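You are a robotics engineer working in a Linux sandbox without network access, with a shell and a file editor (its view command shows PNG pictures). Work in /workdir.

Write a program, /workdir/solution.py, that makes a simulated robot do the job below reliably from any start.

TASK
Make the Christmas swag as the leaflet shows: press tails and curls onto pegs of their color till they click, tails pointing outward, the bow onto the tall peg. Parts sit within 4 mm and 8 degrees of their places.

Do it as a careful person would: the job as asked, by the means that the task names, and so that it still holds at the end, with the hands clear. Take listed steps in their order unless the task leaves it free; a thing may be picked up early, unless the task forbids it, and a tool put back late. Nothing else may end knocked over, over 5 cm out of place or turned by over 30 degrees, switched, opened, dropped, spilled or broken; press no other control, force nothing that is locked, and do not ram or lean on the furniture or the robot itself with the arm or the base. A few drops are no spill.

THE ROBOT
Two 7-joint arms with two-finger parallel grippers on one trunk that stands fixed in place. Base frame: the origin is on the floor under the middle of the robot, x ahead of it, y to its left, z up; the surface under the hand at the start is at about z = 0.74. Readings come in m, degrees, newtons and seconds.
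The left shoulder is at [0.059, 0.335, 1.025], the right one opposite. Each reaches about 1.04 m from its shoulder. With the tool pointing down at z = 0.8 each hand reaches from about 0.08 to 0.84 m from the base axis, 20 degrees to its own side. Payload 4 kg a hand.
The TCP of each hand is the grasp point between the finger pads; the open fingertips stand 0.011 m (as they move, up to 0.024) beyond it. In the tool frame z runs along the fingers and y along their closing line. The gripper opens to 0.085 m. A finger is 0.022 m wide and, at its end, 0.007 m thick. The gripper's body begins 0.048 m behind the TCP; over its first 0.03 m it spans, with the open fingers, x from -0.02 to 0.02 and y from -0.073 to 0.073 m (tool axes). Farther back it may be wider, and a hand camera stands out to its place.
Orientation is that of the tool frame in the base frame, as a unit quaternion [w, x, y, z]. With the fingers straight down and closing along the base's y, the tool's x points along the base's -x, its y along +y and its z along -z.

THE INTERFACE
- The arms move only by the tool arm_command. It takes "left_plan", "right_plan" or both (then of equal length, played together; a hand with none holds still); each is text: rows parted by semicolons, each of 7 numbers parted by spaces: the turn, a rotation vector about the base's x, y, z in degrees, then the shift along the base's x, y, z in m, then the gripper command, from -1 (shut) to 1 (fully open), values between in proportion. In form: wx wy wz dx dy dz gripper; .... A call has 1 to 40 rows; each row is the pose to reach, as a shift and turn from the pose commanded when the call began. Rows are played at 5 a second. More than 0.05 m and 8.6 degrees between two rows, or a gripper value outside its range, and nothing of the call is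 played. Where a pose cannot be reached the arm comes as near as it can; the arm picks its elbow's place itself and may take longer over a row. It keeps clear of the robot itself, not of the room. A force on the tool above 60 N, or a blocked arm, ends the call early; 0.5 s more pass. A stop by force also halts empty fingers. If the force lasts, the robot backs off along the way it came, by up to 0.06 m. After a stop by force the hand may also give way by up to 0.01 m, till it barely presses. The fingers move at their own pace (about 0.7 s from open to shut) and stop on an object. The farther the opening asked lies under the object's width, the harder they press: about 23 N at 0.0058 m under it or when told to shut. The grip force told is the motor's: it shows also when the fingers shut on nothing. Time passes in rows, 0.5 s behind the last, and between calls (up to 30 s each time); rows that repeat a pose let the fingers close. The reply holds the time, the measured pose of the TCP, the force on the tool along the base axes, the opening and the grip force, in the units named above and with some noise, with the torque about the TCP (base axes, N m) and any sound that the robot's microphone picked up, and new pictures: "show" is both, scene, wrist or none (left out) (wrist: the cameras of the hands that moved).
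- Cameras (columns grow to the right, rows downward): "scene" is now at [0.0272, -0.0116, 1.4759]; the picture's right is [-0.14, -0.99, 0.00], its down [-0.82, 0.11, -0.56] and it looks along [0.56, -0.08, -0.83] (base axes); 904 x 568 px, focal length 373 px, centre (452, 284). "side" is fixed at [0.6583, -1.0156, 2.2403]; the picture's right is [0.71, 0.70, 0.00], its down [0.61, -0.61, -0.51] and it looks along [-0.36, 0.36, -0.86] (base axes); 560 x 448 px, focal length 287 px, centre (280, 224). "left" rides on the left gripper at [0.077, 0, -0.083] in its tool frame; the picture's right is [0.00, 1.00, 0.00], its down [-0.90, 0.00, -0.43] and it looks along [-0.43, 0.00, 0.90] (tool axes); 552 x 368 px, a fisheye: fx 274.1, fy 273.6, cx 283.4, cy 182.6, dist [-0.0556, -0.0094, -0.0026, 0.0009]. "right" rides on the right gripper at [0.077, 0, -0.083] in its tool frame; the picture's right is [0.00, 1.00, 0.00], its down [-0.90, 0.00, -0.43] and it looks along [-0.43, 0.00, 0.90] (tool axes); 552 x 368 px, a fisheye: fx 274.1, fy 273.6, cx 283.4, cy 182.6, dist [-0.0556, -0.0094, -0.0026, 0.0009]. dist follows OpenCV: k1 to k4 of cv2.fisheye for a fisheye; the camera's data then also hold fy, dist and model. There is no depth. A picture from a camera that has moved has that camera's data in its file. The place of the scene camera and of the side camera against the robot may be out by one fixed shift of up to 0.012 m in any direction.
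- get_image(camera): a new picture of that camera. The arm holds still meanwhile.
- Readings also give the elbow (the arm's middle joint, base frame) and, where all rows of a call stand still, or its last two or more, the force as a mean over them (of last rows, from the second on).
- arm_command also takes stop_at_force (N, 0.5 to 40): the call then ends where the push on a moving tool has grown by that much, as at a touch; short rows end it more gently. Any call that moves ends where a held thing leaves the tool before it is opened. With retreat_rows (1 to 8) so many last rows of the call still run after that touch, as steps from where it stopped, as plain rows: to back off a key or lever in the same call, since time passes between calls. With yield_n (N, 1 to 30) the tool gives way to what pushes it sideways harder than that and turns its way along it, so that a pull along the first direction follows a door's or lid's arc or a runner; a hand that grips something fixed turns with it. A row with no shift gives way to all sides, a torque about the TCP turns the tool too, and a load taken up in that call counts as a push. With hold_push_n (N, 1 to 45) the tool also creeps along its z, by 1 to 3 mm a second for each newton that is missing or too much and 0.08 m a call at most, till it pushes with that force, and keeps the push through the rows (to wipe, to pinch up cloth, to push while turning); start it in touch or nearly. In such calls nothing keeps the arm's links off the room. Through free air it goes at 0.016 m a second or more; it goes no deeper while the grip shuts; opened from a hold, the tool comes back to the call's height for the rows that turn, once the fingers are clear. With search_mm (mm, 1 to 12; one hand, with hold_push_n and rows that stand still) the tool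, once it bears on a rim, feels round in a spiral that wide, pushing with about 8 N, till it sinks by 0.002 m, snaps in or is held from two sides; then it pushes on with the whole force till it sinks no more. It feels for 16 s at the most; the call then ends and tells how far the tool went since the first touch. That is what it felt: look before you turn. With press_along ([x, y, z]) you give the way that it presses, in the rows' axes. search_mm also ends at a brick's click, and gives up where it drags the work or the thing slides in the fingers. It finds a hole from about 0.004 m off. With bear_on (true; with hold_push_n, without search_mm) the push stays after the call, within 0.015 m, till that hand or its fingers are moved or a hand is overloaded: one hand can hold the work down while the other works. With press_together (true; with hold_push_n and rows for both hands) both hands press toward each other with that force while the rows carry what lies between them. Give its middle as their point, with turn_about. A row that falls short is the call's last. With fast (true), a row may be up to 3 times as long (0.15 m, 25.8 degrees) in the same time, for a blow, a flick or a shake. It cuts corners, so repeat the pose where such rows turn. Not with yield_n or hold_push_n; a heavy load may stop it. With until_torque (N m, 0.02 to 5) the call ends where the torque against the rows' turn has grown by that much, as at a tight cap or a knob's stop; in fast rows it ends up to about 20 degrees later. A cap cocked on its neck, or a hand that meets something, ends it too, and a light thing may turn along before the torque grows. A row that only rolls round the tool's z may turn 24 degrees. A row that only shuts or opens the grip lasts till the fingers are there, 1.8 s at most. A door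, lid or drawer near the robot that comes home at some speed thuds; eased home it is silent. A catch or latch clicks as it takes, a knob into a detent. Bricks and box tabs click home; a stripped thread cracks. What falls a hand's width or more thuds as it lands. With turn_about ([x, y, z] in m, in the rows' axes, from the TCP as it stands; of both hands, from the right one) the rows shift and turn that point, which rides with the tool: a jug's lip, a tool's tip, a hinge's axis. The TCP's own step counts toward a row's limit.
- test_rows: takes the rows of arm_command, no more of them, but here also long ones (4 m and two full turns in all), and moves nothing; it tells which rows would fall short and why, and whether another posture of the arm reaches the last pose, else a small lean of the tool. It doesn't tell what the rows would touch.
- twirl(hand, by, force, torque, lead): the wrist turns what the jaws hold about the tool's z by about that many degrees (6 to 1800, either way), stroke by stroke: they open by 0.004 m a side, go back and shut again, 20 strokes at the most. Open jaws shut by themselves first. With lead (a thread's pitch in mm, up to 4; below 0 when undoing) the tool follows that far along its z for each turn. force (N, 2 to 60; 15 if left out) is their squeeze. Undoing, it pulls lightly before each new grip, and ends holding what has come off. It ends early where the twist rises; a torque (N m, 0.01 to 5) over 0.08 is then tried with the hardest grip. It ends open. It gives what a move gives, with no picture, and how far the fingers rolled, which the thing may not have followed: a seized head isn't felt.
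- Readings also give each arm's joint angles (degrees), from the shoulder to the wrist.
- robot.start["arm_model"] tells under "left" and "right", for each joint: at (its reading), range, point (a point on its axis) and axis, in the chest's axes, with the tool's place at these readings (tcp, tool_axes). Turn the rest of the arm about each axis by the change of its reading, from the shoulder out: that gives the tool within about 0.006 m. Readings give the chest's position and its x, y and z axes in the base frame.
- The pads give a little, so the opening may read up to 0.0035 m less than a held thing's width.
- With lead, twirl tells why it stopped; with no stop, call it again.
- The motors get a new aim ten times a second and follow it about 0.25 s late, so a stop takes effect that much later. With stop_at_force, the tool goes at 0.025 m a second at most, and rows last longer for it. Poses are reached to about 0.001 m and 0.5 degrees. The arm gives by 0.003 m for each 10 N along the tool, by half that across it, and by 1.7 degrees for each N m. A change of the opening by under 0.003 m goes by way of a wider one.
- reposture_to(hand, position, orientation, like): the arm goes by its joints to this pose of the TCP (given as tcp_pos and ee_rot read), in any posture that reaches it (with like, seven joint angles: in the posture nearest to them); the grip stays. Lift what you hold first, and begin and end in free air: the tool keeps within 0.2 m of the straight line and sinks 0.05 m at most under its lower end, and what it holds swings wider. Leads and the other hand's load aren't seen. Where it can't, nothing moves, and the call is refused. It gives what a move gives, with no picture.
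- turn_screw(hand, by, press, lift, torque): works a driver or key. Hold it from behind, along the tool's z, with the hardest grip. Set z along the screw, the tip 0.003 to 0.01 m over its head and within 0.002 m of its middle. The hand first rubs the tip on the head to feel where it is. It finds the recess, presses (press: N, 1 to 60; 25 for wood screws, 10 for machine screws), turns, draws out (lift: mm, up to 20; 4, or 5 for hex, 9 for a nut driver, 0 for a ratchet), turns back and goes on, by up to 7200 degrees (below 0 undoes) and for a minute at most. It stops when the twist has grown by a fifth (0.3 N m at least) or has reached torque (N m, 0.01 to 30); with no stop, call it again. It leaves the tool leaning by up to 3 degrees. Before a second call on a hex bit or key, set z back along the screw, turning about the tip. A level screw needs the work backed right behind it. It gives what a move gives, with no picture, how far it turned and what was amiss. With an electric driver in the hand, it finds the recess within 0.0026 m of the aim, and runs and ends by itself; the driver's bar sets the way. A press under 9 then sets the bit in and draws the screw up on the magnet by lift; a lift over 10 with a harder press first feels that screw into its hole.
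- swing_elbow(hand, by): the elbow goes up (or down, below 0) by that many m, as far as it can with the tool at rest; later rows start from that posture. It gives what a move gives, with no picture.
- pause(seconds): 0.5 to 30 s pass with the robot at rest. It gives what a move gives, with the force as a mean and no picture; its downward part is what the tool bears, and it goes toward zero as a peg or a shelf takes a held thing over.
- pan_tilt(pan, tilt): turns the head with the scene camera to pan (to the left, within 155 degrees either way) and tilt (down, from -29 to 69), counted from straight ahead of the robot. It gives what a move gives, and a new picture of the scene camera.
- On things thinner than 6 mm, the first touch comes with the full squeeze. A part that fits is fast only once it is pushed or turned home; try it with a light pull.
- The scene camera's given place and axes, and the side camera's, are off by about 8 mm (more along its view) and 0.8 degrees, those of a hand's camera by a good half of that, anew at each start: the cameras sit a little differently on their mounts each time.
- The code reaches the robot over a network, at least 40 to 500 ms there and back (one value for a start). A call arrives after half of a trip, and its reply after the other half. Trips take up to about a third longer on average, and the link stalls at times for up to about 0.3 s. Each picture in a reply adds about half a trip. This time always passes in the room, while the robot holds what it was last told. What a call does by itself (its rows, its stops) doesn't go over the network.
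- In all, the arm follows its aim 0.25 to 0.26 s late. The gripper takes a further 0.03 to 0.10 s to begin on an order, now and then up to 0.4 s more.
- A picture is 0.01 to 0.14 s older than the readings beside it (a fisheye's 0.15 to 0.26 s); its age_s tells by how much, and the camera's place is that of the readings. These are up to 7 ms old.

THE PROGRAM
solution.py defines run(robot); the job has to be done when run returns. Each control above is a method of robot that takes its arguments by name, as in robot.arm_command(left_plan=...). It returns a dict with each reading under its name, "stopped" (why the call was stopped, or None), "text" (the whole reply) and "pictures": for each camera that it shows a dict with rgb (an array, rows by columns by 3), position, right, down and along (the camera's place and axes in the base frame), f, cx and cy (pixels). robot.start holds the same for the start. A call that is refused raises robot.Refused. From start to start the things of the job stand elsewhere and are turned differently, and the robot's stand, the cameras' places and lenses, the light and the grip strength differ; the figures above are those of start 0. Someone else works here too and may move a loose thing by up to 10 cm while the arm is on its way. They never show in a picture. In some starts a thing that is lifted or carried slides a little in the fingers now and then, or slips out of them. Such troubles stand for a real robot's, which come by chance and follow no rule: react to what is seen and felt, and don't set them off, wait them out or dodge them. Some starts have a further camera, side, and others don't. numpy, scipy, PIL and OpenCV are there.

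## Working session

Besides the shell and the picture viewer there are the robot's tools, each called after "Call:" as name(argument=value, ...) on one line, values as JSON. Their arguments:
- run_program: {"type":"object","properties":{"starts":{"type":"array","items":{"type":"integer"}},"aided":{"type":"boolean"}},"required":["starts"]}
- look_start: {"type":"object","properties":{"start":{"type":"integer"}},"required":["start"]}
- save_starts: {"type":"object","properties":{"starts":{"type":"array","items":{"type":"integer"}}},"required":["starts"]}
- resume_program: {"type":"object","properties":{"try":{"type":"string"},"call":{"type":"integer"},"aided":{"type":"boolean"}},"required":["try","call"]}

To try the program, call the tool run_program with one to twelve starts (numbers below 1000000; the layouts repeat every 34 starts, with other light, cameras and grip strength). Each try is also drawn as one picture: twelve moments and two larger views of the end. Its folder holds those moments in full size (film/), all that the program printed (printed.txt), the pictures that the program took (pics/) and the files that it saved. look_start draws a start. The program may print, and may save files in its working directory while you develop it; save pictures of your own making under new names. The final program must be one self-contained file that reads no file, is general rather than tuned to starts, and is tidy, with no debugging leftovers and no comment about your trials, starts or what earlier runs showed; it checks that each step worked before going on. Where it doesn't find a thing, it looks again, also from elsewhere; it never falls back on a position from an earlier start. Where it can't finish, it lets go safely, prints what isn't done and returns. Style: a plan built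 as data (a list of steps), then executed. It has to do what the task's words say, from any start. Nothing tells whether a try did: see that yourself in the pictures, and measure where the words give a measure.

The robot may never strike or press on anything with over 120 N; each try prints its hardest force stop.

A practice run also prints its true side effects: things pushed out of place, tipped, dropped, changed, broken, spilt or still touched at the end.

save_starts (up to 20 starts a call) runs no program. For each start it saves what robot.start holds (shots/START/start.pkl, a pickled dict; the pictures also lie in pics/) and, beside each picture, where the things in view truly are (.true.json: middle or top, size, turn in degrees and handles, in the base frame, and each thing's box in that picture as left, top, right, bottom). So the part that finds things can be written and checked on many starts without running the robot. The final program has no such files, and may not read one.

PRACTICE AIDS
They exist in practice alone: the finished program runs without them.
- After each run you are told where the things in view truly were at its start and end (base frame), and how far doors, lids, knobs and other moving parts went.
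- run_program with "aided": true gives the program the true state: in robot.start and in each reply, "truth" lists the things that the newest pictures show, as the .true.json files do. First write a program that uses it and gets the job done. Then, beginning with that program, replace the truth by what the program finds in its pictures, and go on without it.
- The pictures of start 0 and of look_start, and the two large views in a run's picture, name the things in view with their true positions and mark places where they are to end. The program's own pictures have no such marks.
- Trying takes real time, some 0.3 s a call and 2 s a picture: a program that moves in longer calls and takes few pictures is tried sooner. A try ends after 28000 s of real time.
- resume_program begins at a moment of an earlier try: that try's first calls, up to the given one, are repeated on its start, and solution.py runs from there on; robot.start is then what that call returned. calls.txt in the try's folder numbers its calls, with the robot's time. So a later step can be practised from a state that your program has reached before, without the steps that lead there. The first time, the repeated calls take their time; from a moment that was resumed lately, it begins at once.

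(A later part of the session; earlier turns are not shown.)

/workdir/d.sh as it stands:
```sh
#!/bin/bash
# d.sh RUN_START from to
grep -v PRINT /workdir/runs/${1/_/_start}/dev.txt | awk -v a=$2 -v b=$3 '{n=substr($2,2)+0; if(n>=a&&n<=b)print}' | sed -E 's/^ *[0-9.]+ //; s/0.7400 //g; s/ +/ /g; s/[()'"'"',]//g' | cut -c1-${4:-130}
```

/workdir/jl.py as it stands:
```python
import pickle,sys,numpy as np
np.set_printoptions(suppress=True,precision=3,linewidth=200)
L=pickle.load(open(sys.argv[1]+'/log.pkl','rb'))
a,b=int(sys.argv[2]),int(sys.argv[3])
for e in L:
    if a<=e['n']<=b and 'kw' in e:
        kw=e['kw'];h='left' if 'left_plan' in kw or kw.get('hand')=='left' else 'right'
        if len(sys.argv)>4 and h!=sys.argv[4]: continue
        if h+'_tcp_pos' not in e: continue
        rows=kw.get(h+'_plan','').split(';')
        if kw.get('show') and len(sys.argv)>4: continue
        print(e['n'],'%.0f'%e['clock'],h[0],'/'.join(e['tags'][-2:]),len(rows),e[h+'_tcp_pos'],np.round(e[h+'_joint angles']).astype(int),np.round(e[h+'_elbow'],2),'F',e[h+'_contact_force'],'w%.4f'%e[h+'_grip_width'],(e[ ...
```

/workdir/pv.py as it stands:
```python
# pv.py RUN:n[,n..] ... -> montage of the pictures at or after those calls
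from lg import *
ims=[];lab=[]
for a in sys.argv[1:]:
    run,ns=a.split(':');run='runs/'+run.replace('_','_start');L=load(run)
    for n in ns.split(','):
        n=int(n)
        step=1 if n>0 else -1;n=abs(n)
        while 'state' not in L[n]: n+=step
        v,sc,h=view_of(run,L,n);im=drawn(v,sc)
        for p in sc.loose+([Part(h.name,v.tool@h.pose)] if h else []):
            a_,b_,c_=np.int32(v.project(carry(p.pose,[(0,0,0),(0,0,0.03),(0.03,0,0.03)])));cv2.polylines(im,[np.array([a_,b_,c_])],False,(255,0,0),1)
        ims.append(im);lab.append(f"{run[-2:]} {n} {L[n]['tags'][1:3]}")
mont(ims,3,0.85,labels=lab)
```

View /workdir/v/a.png

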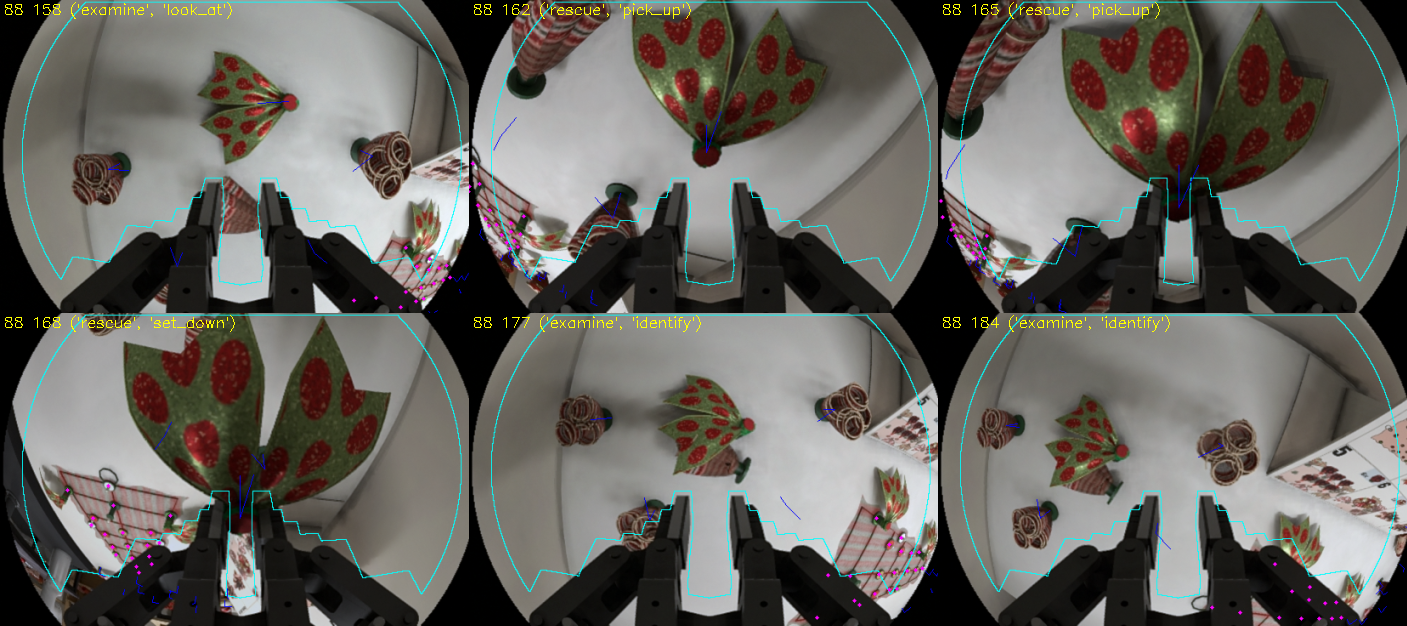

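```bash
cd /workdir && ./d.sh 025_88 340 760 120 | grep -v "choose NONE\|stock\|frame\|weight" | head -70; for r in runs/02[0-5]_start*; do n=$(grep -c "SETBACK no .* to be found" $r/dev.txt 2>/dev/null); [ "$n" != "0" ] && echo $r $n $(grep -c SNAP $r/dev.txt); done; sed -n 80,179p src/dev.py
```

```text
#350 identify [dot] [0.689 0.491] dot0.6725 0.5260 0.7481 y-94.9 t89 s0.80 lv0.90
#350 RESCUE l c11.5 w34+14 [ 7 -13 17] [30 0 90]
#358 held w0.0343 -0.0005 0.0027 0.0012 y0.1 t1
#364 set down dot0.6769 0.5189 0.7698 y-94.5 t89 s0.00
#376 identify [dot] [0.694 0.477] dot0.6702 0.5205 0.7481 y-89.4 t89 s0.79 lv0.90
#376 RESCUE l c11.6 w34+14 [ 7 -13 17] [30 0 90]
#384 held w0.0344 -0.0027 0.0011 -0.0030 y0.2 t0
#392 set down dot0.7380 0.4643 0.7746 y136.2 t89 s0.00
#404 identify [dot] [0.695 0.478] dot0.7419 0.4641 0.7472 y137.0 t90 s0.75 lv0.90
#404 RESCUE l c11.2 w34+14 [ 10 -10 17] [45 0 90]
#409 SETBACK the fingers met something by the dotted tail
#421 identify [dot] [0.704 0.472] dot0.7419 0.4643 0.7473 y137.0 t90 s0.75 lv0.90
#421 RESCUE l c11.7 w34+14 [ 10 -10 17] [-135 0 -90]
#426 SETBACK the fingers met something by the dotted tail
#439 identify [dot] [0.704 0.472] dot0.7419 0.4640 0.7475 y136.6 t90 s0.74 lv0.90
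#439 RESCUE l c14.1 w34+14 [ 10 -10 17] [45 0 90]
#444 SETBACK the fingers met something by the dotted tail
#457 identify [dot] [0.704 0.472] dot0.7419 0.4639 0.7473 y136.6 t90 s0.74 lv0.90
#457 RESCUE l c14.7 w34+14 [ 10 -10 17] [-135 0 -90]
#462 SETBACK the fingers met something by the dotted tail
#475 identify [dot] [0.704 0.472] dot0.7419 0.4641 0.7477 y136.4 t90 s0.74 lv0.90
#475 RESCUE l c17.1 w34+14 [ 10 -10 17] [45 0 90]
#480 SETBACK the fingers met something by the dotted tail
#493 identify [dot] [0.704 0.472] dot0.7421 0.4642 0.7473 y136.8 t91 s0.75 lv0.90
#493 RESCUE l c17.7 w34+14 [ 10 -10 17] [-135 0 -90]
#498 SETBACK the fingers met something by the dotted tail
#511 identify [dot] [0.704 0.472] dot0.7423 0.4641 0.7478 y136.6 t91 s0.74 lv0.90
#511 RESCUE l c20.2 w34+14 [ 10 -10 17] [45 0 90]
#516 SETBACK the fingers met something by the dotted tail
#529 identify [dot] [0.705 0.472] dot0.7422 0.4638 0.7469 y136.3 t90 s0.74 lv0.90
#529 RESCUE l c20.7 w34+14 [ 10 -10 17] [-135 0 -90]
#534 SETBACK the fingers met something by the dotted tail
#547 identify [dot] [0.705 0.472] dot0.7421 0.4641 0.7474 y136.3 t90 s0.74 lv0.90
#547 RESCUE l c23.1 w34+14 [ 10 -10 17] [45 0 90]
#552 SETBACK the fingers met something by the dotted tail
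#565 identify [dot] [0.705 0.472] dot0.7423 0.4641 0.7472 y136.5 t90 s0.74 lv0.90
#565 RESCUE l c23.7 w34+14 [ 10 -10 17] [-135 0 -90]
#570 SETBACK the fingers met something by the dotted tail
#583 identify [dot] [0.705 0.472] dot0.7423 0.4642 0.7479 y136.3 t90 s0.74 lv0.90
#583 RESCUE l c26.1 w34+14 [ 10 -10 17] [45 0 90]
#588 SETBACK the fingers met something by the dotted tail
#588 STEP press a striped tail onto the white peg at -0.220 +0.000
#594 RESCUE r c0.0 w16+24 [-8 0 33] [-180 0 0]
#601 held w0.0160 -0.0003 0.0000 0.0004 y-0.9 t0
#608 set down str0.4293 -0.4083 0.7398 y-90.1 t0 s0.00
#611 choose r str0.4576 -0.5913 y-8.0 t0 s0.95 c0.5 tw [155. 145.] ln -0.0 -0.0 
#618 held w0.0160 -0.0002 0.0000 -0.0016 y-0.4 t0
#630 SNAP 4 touches 1
#630 STEP press a striped tail onto the white peg at -0.047 +0.094
#634 choose r str0.4301 -0.4096 y-90.5 t0 s0.95 c0.5 tw [260. 229.] ln -0.0 -0.0 
#641 held w0.0160 -0.0010 0.0000 -0.0005 y0.4 t0
#652 SNAP 5 touches 1
#652 STEP press a striped tail onto the white peg at -0.047 -0.094
#656 choose r str0.3024 -0.6052 y78.7 t0 s0.94 c2.8 tw [52. 42.] ln -0.0 -0.0 
#663 held w0.0160 0.0006 0.0000 -0.0012 y0.3 t1
#675 SNAP 6 touches 1
#675 STEP press a striped tail onto the white peg at +0.220 +0.000
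#679 choose r red0.4410 -0.3080 y-52.7 t0 s0.85 c4.1 tw [237. 154.] ln -0.0 -0.0 STAGE 0.4340 -0.5180 y0.0 t0
#687 held w0.0521 -0.0007 0.0000 -0.0004 y0.2 t0
#694 set down red0.4349 -0.5192 0.7402 y-0.1 t0 s0.00
#697 choose r str0.2711 -0.3237 y-46.5 t0 s0.94 c3.6 tw [214. 274.] ln -20.0 -20.0 
#705 held w0.0157 -0.0002 0.0000 0.0005 y0.5 t1
#731 SNAP 7 touches 4
#731 STEP press a jute curl onto the tan peg at -0.055 +0.000
#736 choose l jut0.5558 0.5175 y110.1 t0 s0.85 c0.1 tw [180. 211.] ln -0.0 -0.0 
#743 held w0.0518 -0.0000 -0.0003 0.0006 y0.0 t1
#758 SNAP 8 touches 2
#758 STEP press a jute curl onto the tan peg at +0.020 +0.000
runs/020_start30 3 9
runs/022_start15 7 18
runs/025_start80 13 10


def after_choose(job, result, part, peg):
    t, direct = result
    if not t.arm:
        return say("  choose NONE", part_text(part))
    a, b = t.arm.in_range(stances_of(np.array([part.pose @ t.grip.pose, t.goal @ t.grip.pose])))
    say("  choose", t.arm.name[0], part_text(part), "c%.1f" % t.cost,
        "tw", t.arm.twists(np.array([a, b])).round(), "ln", a[4].round(), b[4].round(),
        "" if direct else "STAGE " + pose_text(t.goal))


def after_identify(job, result, arm, names, point):
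    say("  identify", [n[:3] for n in names], np.round(point[:2], 3), result and part_text(result), "lv%.2f" % job.scene.level())


def after_check(job, result, arm, view, peg=None):
    if peg or result is False:
        say("  frame", result, pose_text(job.scene.frame), arm.hold and pose_text(LAST["grip"] @ arm.hold.pose))


_pick_up = Job.pick_up


def pick_up(job, part, t):
    if "rescue" in TAGS:
        say("  RESCUE", t.arm.name[0], "c%.1f" % t.cost, "w%.0f+%.0f" % (1000 * t.grip.width, 1000 * t.grip.spread), np.round(1000 * t.grip.pose[:3, 3]).astype(int), np.round(stances_of(t.grip.pose)[0, 3:]).astype(int))
    return _pick_up(job, part, t)


Job.pick_up = pick_up


def after_pick(job, result, part, t):
    LAST.update(grip=t.grip.pose)
    say("  held w%.4f" % t.arm.opening, pose_text(t.grip.pose @ t.arm.hold.pose))


traced(Arm, 'weight', lambda arm, r: say('  weight', r))
for _n, _a in dict(picture=after_picture, choose=after_choose, identify=after_identify, check_frame=after_check, pick_up=after_pick,
                   calibrate=lambda j, r, arm: say("calibrated", arm.name, (arm.mount[:3, 3] * 1000).round(1), Rotation.from_matrix(arm.mount[:3, :3]).as_rotvec(degrees=True).round(2), pose_text(j.scene.frame)),
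                   measure_table=lambda j, r: say("table", j.scene.table.ravel(), "leaflet", pose_text(j.scene.leaflet)),
                   find_scene=lambda j, r: say("scene", j.scene.table.ravel(), pose_text(j.scene.frame)),
                   take_stock=lambda j, r: say("stock", len(j.scene.loose), "short", dict(j.scene.shortage())),
                   seek_frame=lambda j, r: say("  sought", pose_text(j.scene.frame)),
                   press_on=lambda j, r, arm, peg, seat: say("  SNAP", len(j.scene.filled), "touches", sum("press_on" in e["tags"] and e["kw"].get("stop_at_force") == 6 for e in LOG[LAST.get("mark", 0):])),
                   examine=lambda j, r, *a: r or say("  gone"), rescue=None, make_room=lambda j, r: say("room", j.scene.crowding(0.004), pose_text(j.scene.frame)),
                   measure_leaflet=lambda j, r: say("leaflet", pose_text(j.scene.leaflet), "head", pose_text(j.head_error)),
                   set_down=lambda j, r, *a: say("  set down", part_text(j.scene.loose[-1])), sight_peg=None, look_at=None, park=None, rise=None,
                   regroup=None, push_home=None, let_go=None, search=None, travel=None, mount=None).items():
    traced(Job, _n, _a)

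_carry_out = Job.carry_out


def carry_out(self, step):
    say("STEP", step.what)
    LAST["mark"] = len(LOG)
    LAST["job"] = self
    if len(self.scene.filled if self.scene else ()) >= LIMIT and "press" in step.what:
        raise Stop()
    return _carry_out(self, step)


Job.carry_out = carry_out
_setback = Setback.__init__


def setback(self, text):
    say("SETBACK", text)
    LAST["setbacks"] = LAST.get("setbacks", 0) + 1
    if LAST["setbacks"] > 24:
        raise Stop()
    _setback(self, text)


Setback.__init__ = setback
_run, _print = run, print


def print(*a):
    say("PRINT", *a)
    error = sys.exc_info()[1]
    if error and not isinstance(error, Setback):
        say("ERROR", traceback.format_exc())


def run(robot):
    began = time.time()
    try:
        _run(Spy(robot))
    except Stop:
        say("STOPPED")
    except Exception:
        say("CRASH", traceback.format_exc())
        _print("CRASH", traceback.format_exc()[-400:])
    finally:
        pickle.dump(LOG, open("log.pkl", "wb"))
        text = open("dev.txt").read()
        _print("snaps", text.count("SNAP"), "setbacks", text.count("SETBACK"), "clock", LAST["clock"], "real", round(time.time() - began), "cpu", round(time.process_time()))
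```

```bash
cd /workdir && cat t38.py t15.py mkrs.py ed.py build.sh; grep -n "def grid" -A4 src/*.py; grep -n "def without" -A12 src/p2_vision.py
```

```text
from t15 import *
def show(t,p): return t.arm.name,'c%.1f'%t.cost,t.grip.width,np.round(stances_of(t.grip.pose)[0,3:]),np.round(stances_of(p.pose@t.grip.pose)[0,3:])
def aside(job,p,t):
    arm=t.arm;arm.tool=p.pose@t.grip.pose;arm.hold=Hold(p.name,np.linalg.inv(t.grip.pose),t.grip.width);job.scene.loose.remove(p)
    t0=time.time();g=job.place_aside(arm);print('  aside',np.round(g[:3,3],3),'tilt',tilt(g).round(),'hand',np.round(stances_of(g@t.grip.pose)[0,2:],2),'%.1fs'%(time.time()-t0));arm.hold=None
job,L,run=job_at('022_9',263);sc=job.scene
p=[p for p in sc.loose if tilt(p.pose)>100][0];near=sc.neighbours(p);print(txt(p),[txt(n) for n in near])
print(show(job.any_grip(p),p),show(job.any_grip(p,*near),p),show(job.any_grip(near[0]),near[0]))
sc.doubts.append(p.pose[:3,3]);aside(job,near[0],job.any_grip(near[0]))
job,L,run=job_at('022_0',589);sc=job.scene
p0=[p for p in sc.loose if tilt(p.pose)>100][0];sc.loose.remove(p0)
for x,y in((0.595,0.316),(0.33,0.5),(0.85,0.5),(0.3,-0.6),(0.85,-0.7)):
    p=Part(p0.name,shift(x,y,0.818)@turn(z=40)@turn(y=179),0,0.85);sc.loose.append(p)
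    t=job.any_grip(p);print(x,y,job.choose(p,PEGS[11])[0].cost,show(t,p));aside(job,p,t)
from ti import *
class R: pass
def job_at(name,n):
    run='runs/'+name.replace('_','_start');L=load(run);r=R();r.start=pickle.load(open('shots/%d/start.pkl'%(int(name.split('_')[1])%34),'rb'));job=Job(r)
    k=max(k for k,e in L.items() if k<=n and 'state' in e);job.scene=scene(run,L,k)
    for a in job.arms: a.read(L[n])
    return job,L,run
if __name__=='__main__':
  for nm,n in(('014_0',550),('014_2',429),('014_4',500)):
    job,L,run=job_at(nm,n);sc=job.scene;print([txt(p) for p in sc.loose],len(sc.filled))
    sc.filled=tuple(PEGS[:16])
    for a in job.seats(PEGS[16]):
        c0=np.isfinite(a.costs).sum();a.check(np.arange(len(a.grips)));ok=np.nonzero(np.isfinite(a.costs))[0]
        print(a.arm.name,c0,len(ok),[(stances_of(a.grips[i].pose)[0,3:5].round().tolist(),round(a.costs[i],1)) for i in ok[:6]])
# mkrs.py RUN_START:n ... -> ex/x18.py, an add-on that restores the job's state for resume_program
from ti import *
import base64,zlib
out={}
for a in sys.argv[1:]:
    nm,n=a.split(':');n=int(n);run='runs/'+nm.replace('_','_start');L=load(run)
    k=min(k for k,e in L.items() if k>n and 'state' in e);sc=scene(run,L,k)
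    st={x:y for x,y in L[0].items() if x!='truth'};st['pictures']={c:dict(json.load(open(run+'/pics/000_%s.json'%c)),rgb=np.zeros((368,552,3),np.uint8)) for c in ('left','right')}
    mounts={e['state']['arm']:e['state']['mount'] for j,e in L.items() if j<=k and 'state' in e}
    out[L[n]['clock']]=dict(start=st,mounts=mounts,table=sc.table,leaflet=sc.leaflet,frame=sc.frame,filled=[tuple(p) for p in sc.filled],loose=[(p.name,p.pose,p.slant,p.score) for p in sc.loose],bare=np.float16(sc.bare_frame),active=L[k]['state']['arm'])
    print(a,len(sc.filled),L[n]['clock'])
open('ex/x18.py','w').write('import base64, zlib\nSTATES = pickle.loads(zlib.decompress(base64.b64decode(%r)))\n'%base64.b64encode(zlib.compress(pickle.dumps(out)))+'''
_init, _plan = Job.__init__, plan_for


def init(job, robot):
    global LIMIT
    now = robot.start
    s = STATES[min(STATES, key=lambda c: abs(c - now["clock"]))]
    robot.start = s["start"]
    _init(job, robot)
    job.scene = sc = Scene(s["table"], s["leaflet"], s["frame"])
    sc.filled, sc.loose, sc.bare_frame = tuple(Peg(*p) for p in s["filled"]), [Part(*p) for p in s["loose"]], np.float64(s["bare"])
    for arm in job.arms:
        arm.read(now)
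        arm.asked, arm.mount = arm.opening, s["mounts"][arm.name]
    job.active = min(job.arms, key=lambda arm: arm.tool[2, 3])
    LIMIT += len(sc.filled)


def plan_for(job):
    return [step for step in _plan(job) if "press" in step.what and step.arguments[0] not in job.scene.filled or "clear" in step.what]


Job.__init__ = init
''')
def edit(p,*pairs):
    p='/workdir/src/'+p;s=open(p).read()
    for a,b in zip(pairs[::2],pairs[1::2]):
        assert s.count(a)==1,(p,a[:70],s.count(a))
        s=s.replace(a,b)
    open(p,'w').write(s)
def between(p,start,end,new):
    p='/workdir/src/'+p;s=open(p).read();i=s.index(start);j=s.index(end,i+1) if end else len(s)
    open(p,'w').write(s[:i]+new+s[j:])
#!/bin/bash
# ./build.sh [dev [LIMIT]]
cd /workdir/src
{ cat head.py p0_maps.py; for f in p1_shapes p2_vision p3_arms p4_world p5_job; do [ $f = p1_shapes ] && echo || { echo; echo; }; cat $f.py; done
  if [ "$1" = dev ]; then cat dev.py; echo "LIMIT = ${2:-99}"; [ -n "$3" ] && cat $3; fi; } > ../solution.py
python3 -c "import ast;ast.parse(open('/workdir/solution.py').read())" && wc -l ../solution.py
src/p1_shapes.py:90:def grid(*axes):
src/p1_shapes.py-91-    return np.stack(np.meshgrid(*axes, indexing="ij"), -1).reshape(-1, len(axes))
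src/p1_shapes.py-92-
src/p1_shapes.py-93-
src/p1_shapes.py-94-def lathe(profile, step):
99:    def without(self, clouds):
100-        """The same view with these clouds of points masked as well."""
101-        view = copy.copy(self)
102-        view.hidden = self.hidden + clouds
103-        view.mask()
104-        return view
105-
106-    def bent(self, angle):
107-        k, square = self.lens, angle * angle
108-        return 1 + square * (k[0] + square * (k[1] + square * (k[2] + square * k[3])))
109-
110-    def project(self, points, pose=None):
111-        pose = self.pose if pose is None else pose
```

```bash
cd /workdir && python3 pv.py 025_88:398,400,402,404,408,314; python3 jl.py runs/025_start88 407 410 left | cut -c1-200;  python3 jl.py runs/025_start88 424 427 left | cut -c1-200; python3 jl.py runs/025_start88 311 314 left | cut -c1-200; python3 jl.py runs/025_start88 336 338 left | cut -c1-200; sed -n 88,200p src/p1_shapes.py
```

```text
407 940 l rescue/pick_up 4 [0.7306, 0.4523, 0.8022] [ -8  62  12  49 -15  67  62] [0.43 0.39 1.22] F [0.4, -0.1, 0.8] w0.0484  
409 944 l rescue/pick_up 9 [0.7307, 0.4522, 0.7952] [ -8  62  12  50 -15  66  62] [0.43 0.39 1.22] F [-0.6, 0.3, 0.8] w0.0484 stopped in row 5 (left hand):  
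410 945 l regroup/rise 4 [0.7297, 0.4508, 0.8783] [ -8  58  12  44 -14  76  61] [0.41 0.39 1.25] F [-0.5, 0.1, -1.0] w0.0484  
424 975 l rescue/pick_up 4 [0.7297, 0.4533, 0.7992] [   3   66   44   50  -45   74 -105] [0.44 0.32 1.19] F [-0.3, -0.4, 0.0] w0.0484  
426 978 l rescue/pick_up 8 [0.7312, 0.4532, 0.7951] [   3   67   44   50  -45   74 -105] [0.45 0.32 1.19] F [-0.2, 1.0, 0.0] w0.0484 stopped in row 4 (left hand):  
427 980 l regroup/rise 4 [0.7297, 0.4541, 0.8785] [   2   62   45   44  -42   83 -108] [0.43 0.33 1.22] F [0.7, 1.2, -0.7] w0.0484  
311 728 l rescue/pick_up 9 [0.7132, 0.4974, 0.7628] [ -7  71  38  43 -45  79 -51] [0.46 0.38 1.16] F [-0.2, 0.3, 1.4] w0.0482  
312 730 l rescue/pick_up 4 [0.7123, 0.4985, 0.7648] [ -7  71  38  43 -45  79 -51] [0.45 0.39 1.16] F [-2.9, 1.2, 5.5] w0.0345  
314 733 l rescue/pick_up 3 [0.7122, 0.4975, 0.7813] [ -7  69  38  43 -44  80 -51] [0.45 0.38 1.17] F [-0.1, 0.2, -0.3] w0.0345  
337 786 l rescue/pick_up 8 [0.6909, 0.5213, 0.7958] [  2  63  42  59 -35  66 -53] [0.44 0.32 1.21] F [-0.6, 0.2, 1.0] w0.0483 stopped in row 4 (left hand):  
338 787 l regroup/rise 4 [0.689, 0.5231, 0.88] [  2  57  43  54 -32  75 -54] [0.42 0.32 1.25] F [0.4, 0.4, 0.0] w0.0483  


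def grid(*axes):
    return np.stack(np.meshgrid(*axes, indexing="ij"), -1).reshape(-1, len(axes))


def lathe(profile, step):
    """Points on the surface of revolution through the (radius, height) pairs of profile."""
    rings = []
    for start, end in zip(profile, profile[1:]):
        for radius, z in np.linspace(start, end, len(span(0, np.hypot(*np.subtract(end, start)), step))):
            angle = span(0, 2 * np.pi, step / max(radius, step))[:-1]
            rings.append(np.c_[radius * np.cos(angle), radius * np.sin(angle), np.full(len(angle), z)])
    return np.concatenate(rings)


def painted(points, colour):
    return np.c_[points, np.broadcast_to(colour, points.shape)]


def placed(look, pose):
    return np.c_[carry(pose, look[:, :3]), look[:, 3:]]


def letters(text):
    return np.array([list(row) for row in text.split()])


def nearest_of(mask):
    return tuple(ndimage.distance_transform_edt(~mask, return_distances=False, return_indices=True))


def sheet(cells, pitch, step):
    """Turn a letter map into flat points about its middle, with their colours."""
    filled = cells != "."
    colours = np.array([[PALETTE[c.lower()] for c in row] for row in cells[nearest_of(filled)]])
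    middle = (np.array(cells.shape) - 1) / 2
    places = grid(*(span(-0.5, size - 0.5, step / pitch) for size in cells.shape))
    places = places[ndimage.map_coordinates(filled * 1.0, places.T, order=1, mode="grid-constant") > 0.45]
    colour = [ndimage.map_coordinates(colours[..., c], places.T, order=1, mode="nearest") for c in range(3)]
    return (places - middle) * pitch, np.transpose(colour)


def tail_look(text, step):
    flat, colour = sheet(letters(text), 0.0025, step)
    flat[:, 0] += 0.0475
    arch = np.interp(np.hypot(*flat.T), [0.012, 0.035, 0.05, 0.065, 0.08, 0.1],
                     [0.028, 0.031, 0.029, 0.023, 0.014, 0.003])
    return np.concatenate([
        np.c_[flat, arch, colour],
        painted(lathe([(0, 0), (0.008, 0), (0.008, 0.02)], step), PLASTIC),
        painted(lathe([(0.0085, 0.02), (0.0085, 0.032), (0.007, 0.032)], step), (0.18, 0.36, 0.2)),
        painted(lathe([(0.0068, 0.033), (0.0068, 0.034), (0, 0.034)], step), (0.77, 0.22, 0.24))])


def foot_look(step):
    return painted(lathe([(0, 0), (0.017, 0), (0.017, 0.003), (0.0065, 0.003), (0.0065, 0.014)], step), PLASTIC)


def curl_look(bands, inside, rims, step):
    """A round foot and four banded rolls that lean outward, two of them a little higher."""
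    pieces = [foot_look(step)]
    for corner, top, rim in zip([(1, 1), (-1, 1), (-1, -1), (1, -1)], 2 * (0.0775, 0.069), 2 * rims):
        profile = [(0.006, 0.012), (0.012, 0.028), (0.0145, 0.048), (0.0155, top - 0.004)]
        wall = lathe(profile, step)
        band = np.int32(np.interp(wall[:, 2], [0.012, top - 0.004], [0, len(bands) - 0.01]))
        roll = np.concatenate([painted(wall, np.array([PALETTE[c] for c in bands])[band]),
                               painted(lathe([(radius - 0.0025, z) for radius, z in profile], step), PALETTE[inside]),
                               painted(lathe([profile[-1], (0.0155, top), (0.0105, top)], step), PALETTE[rim])])
        slope = 0.0124 * np.array(corner) / (top - 0.008)
        roll[:, :3] += np.c_[np.outer(roll[:, 2] - 0.008, slope), -roll[:, :2] @ slope]
        pieces.append(roll)
    return np.concatenate(pieces)


def bow_look(step):
    """Capitals in the bow's map are the upper loops; the lower ones run on beneath them, and round to the foot."""
    cells = letters(BOW_MAP)
    upper = np.char.isupper(cells)
    flat, colour = sheet(np.where(upper, cells[nearest_of(np.char.islower(cells))], cells), 0.003, step)
    reach = np.hypot(*flat.T)
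    bottom, top = (np.c_[flat, np.interp(reach, [0, 0.055, 0.07, 0.08], heights), colour]
                   for heights in ([0.013, 0.016, 0.02, 0.028], [0.03, 0.042, 0.039, 0.03]))
    rim = np.linspace(bottom[reach > 0.064], top[reach > 0.064], int(0.02 / step))[1:-1]
    flat, colour = sheet(np.where(upper, cells, "."), 0.003, step)
    z = np.interp(np.hypot(*flat.T), [0.015, 0.04, 0.055], [0.06, 0.073, 0.066])
    knot = (abs(flat[:, 0]) < 0.011) & (abs(flat[:, 1]) < 0.015)
    z[knot] = 0.076 + 0.013 * np.sqrt(1 - (flat[knot, 0] / 0.0115) ** 2)
    return np.concatenate([foot_look(step), bottom, *rim, top, np.c_[flat, z, colour]])


def leaflet_look(step):
    """The printed face; the origin is the middle of its lower edge."""
    flat, colour = sheet(letters(LEAFLET_MAP), 0.01, step)
    face = np.c_[np.zeros(len(flat)), -flat[:, 1], 0.15 - flat[:, 0]]
    return np.c_[carry(turn(y=LEAFLET_LEAN), face), colour]


def frame_outline(step, margin=0.0):
    flat = grid(span(-0.236 - margin, 0.243 + margin, step), span(-0.152 - margin, 0.152 + margin, step))
    return flat[abs(flat[:, 1]) < margin + np.interp(flat[:, 0], [-0.236, 0.243], [0.152, 0.034])]


def peg_look(colour, step):
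    seat = SEAT_Z[colour]
    post = [(0.006, DISC_Z), (0.006, seat - 0.003), (0.009, seat - 0.003), (0.009, seat), (0.003, seat)]
    return np.concatenate([
        painted(lathe([(0.013, DISC_Z - 0.003), (0.013, DISC_Z), (0.0109, DISC_Z)], step), PLASTIC),
        painted(lathe([(0.0102, DISC_Z), (0.003, DISC_Z)] + (post if seat > DISC_Z else []), step),
                PEG_COLOURS[colour]),
        painted(lathe([(0.0023, seat), (0.0023, seat + PIN_LENGTH), (0, seat + PIN_LENGTH)], step), PALETTE["w"])])
```

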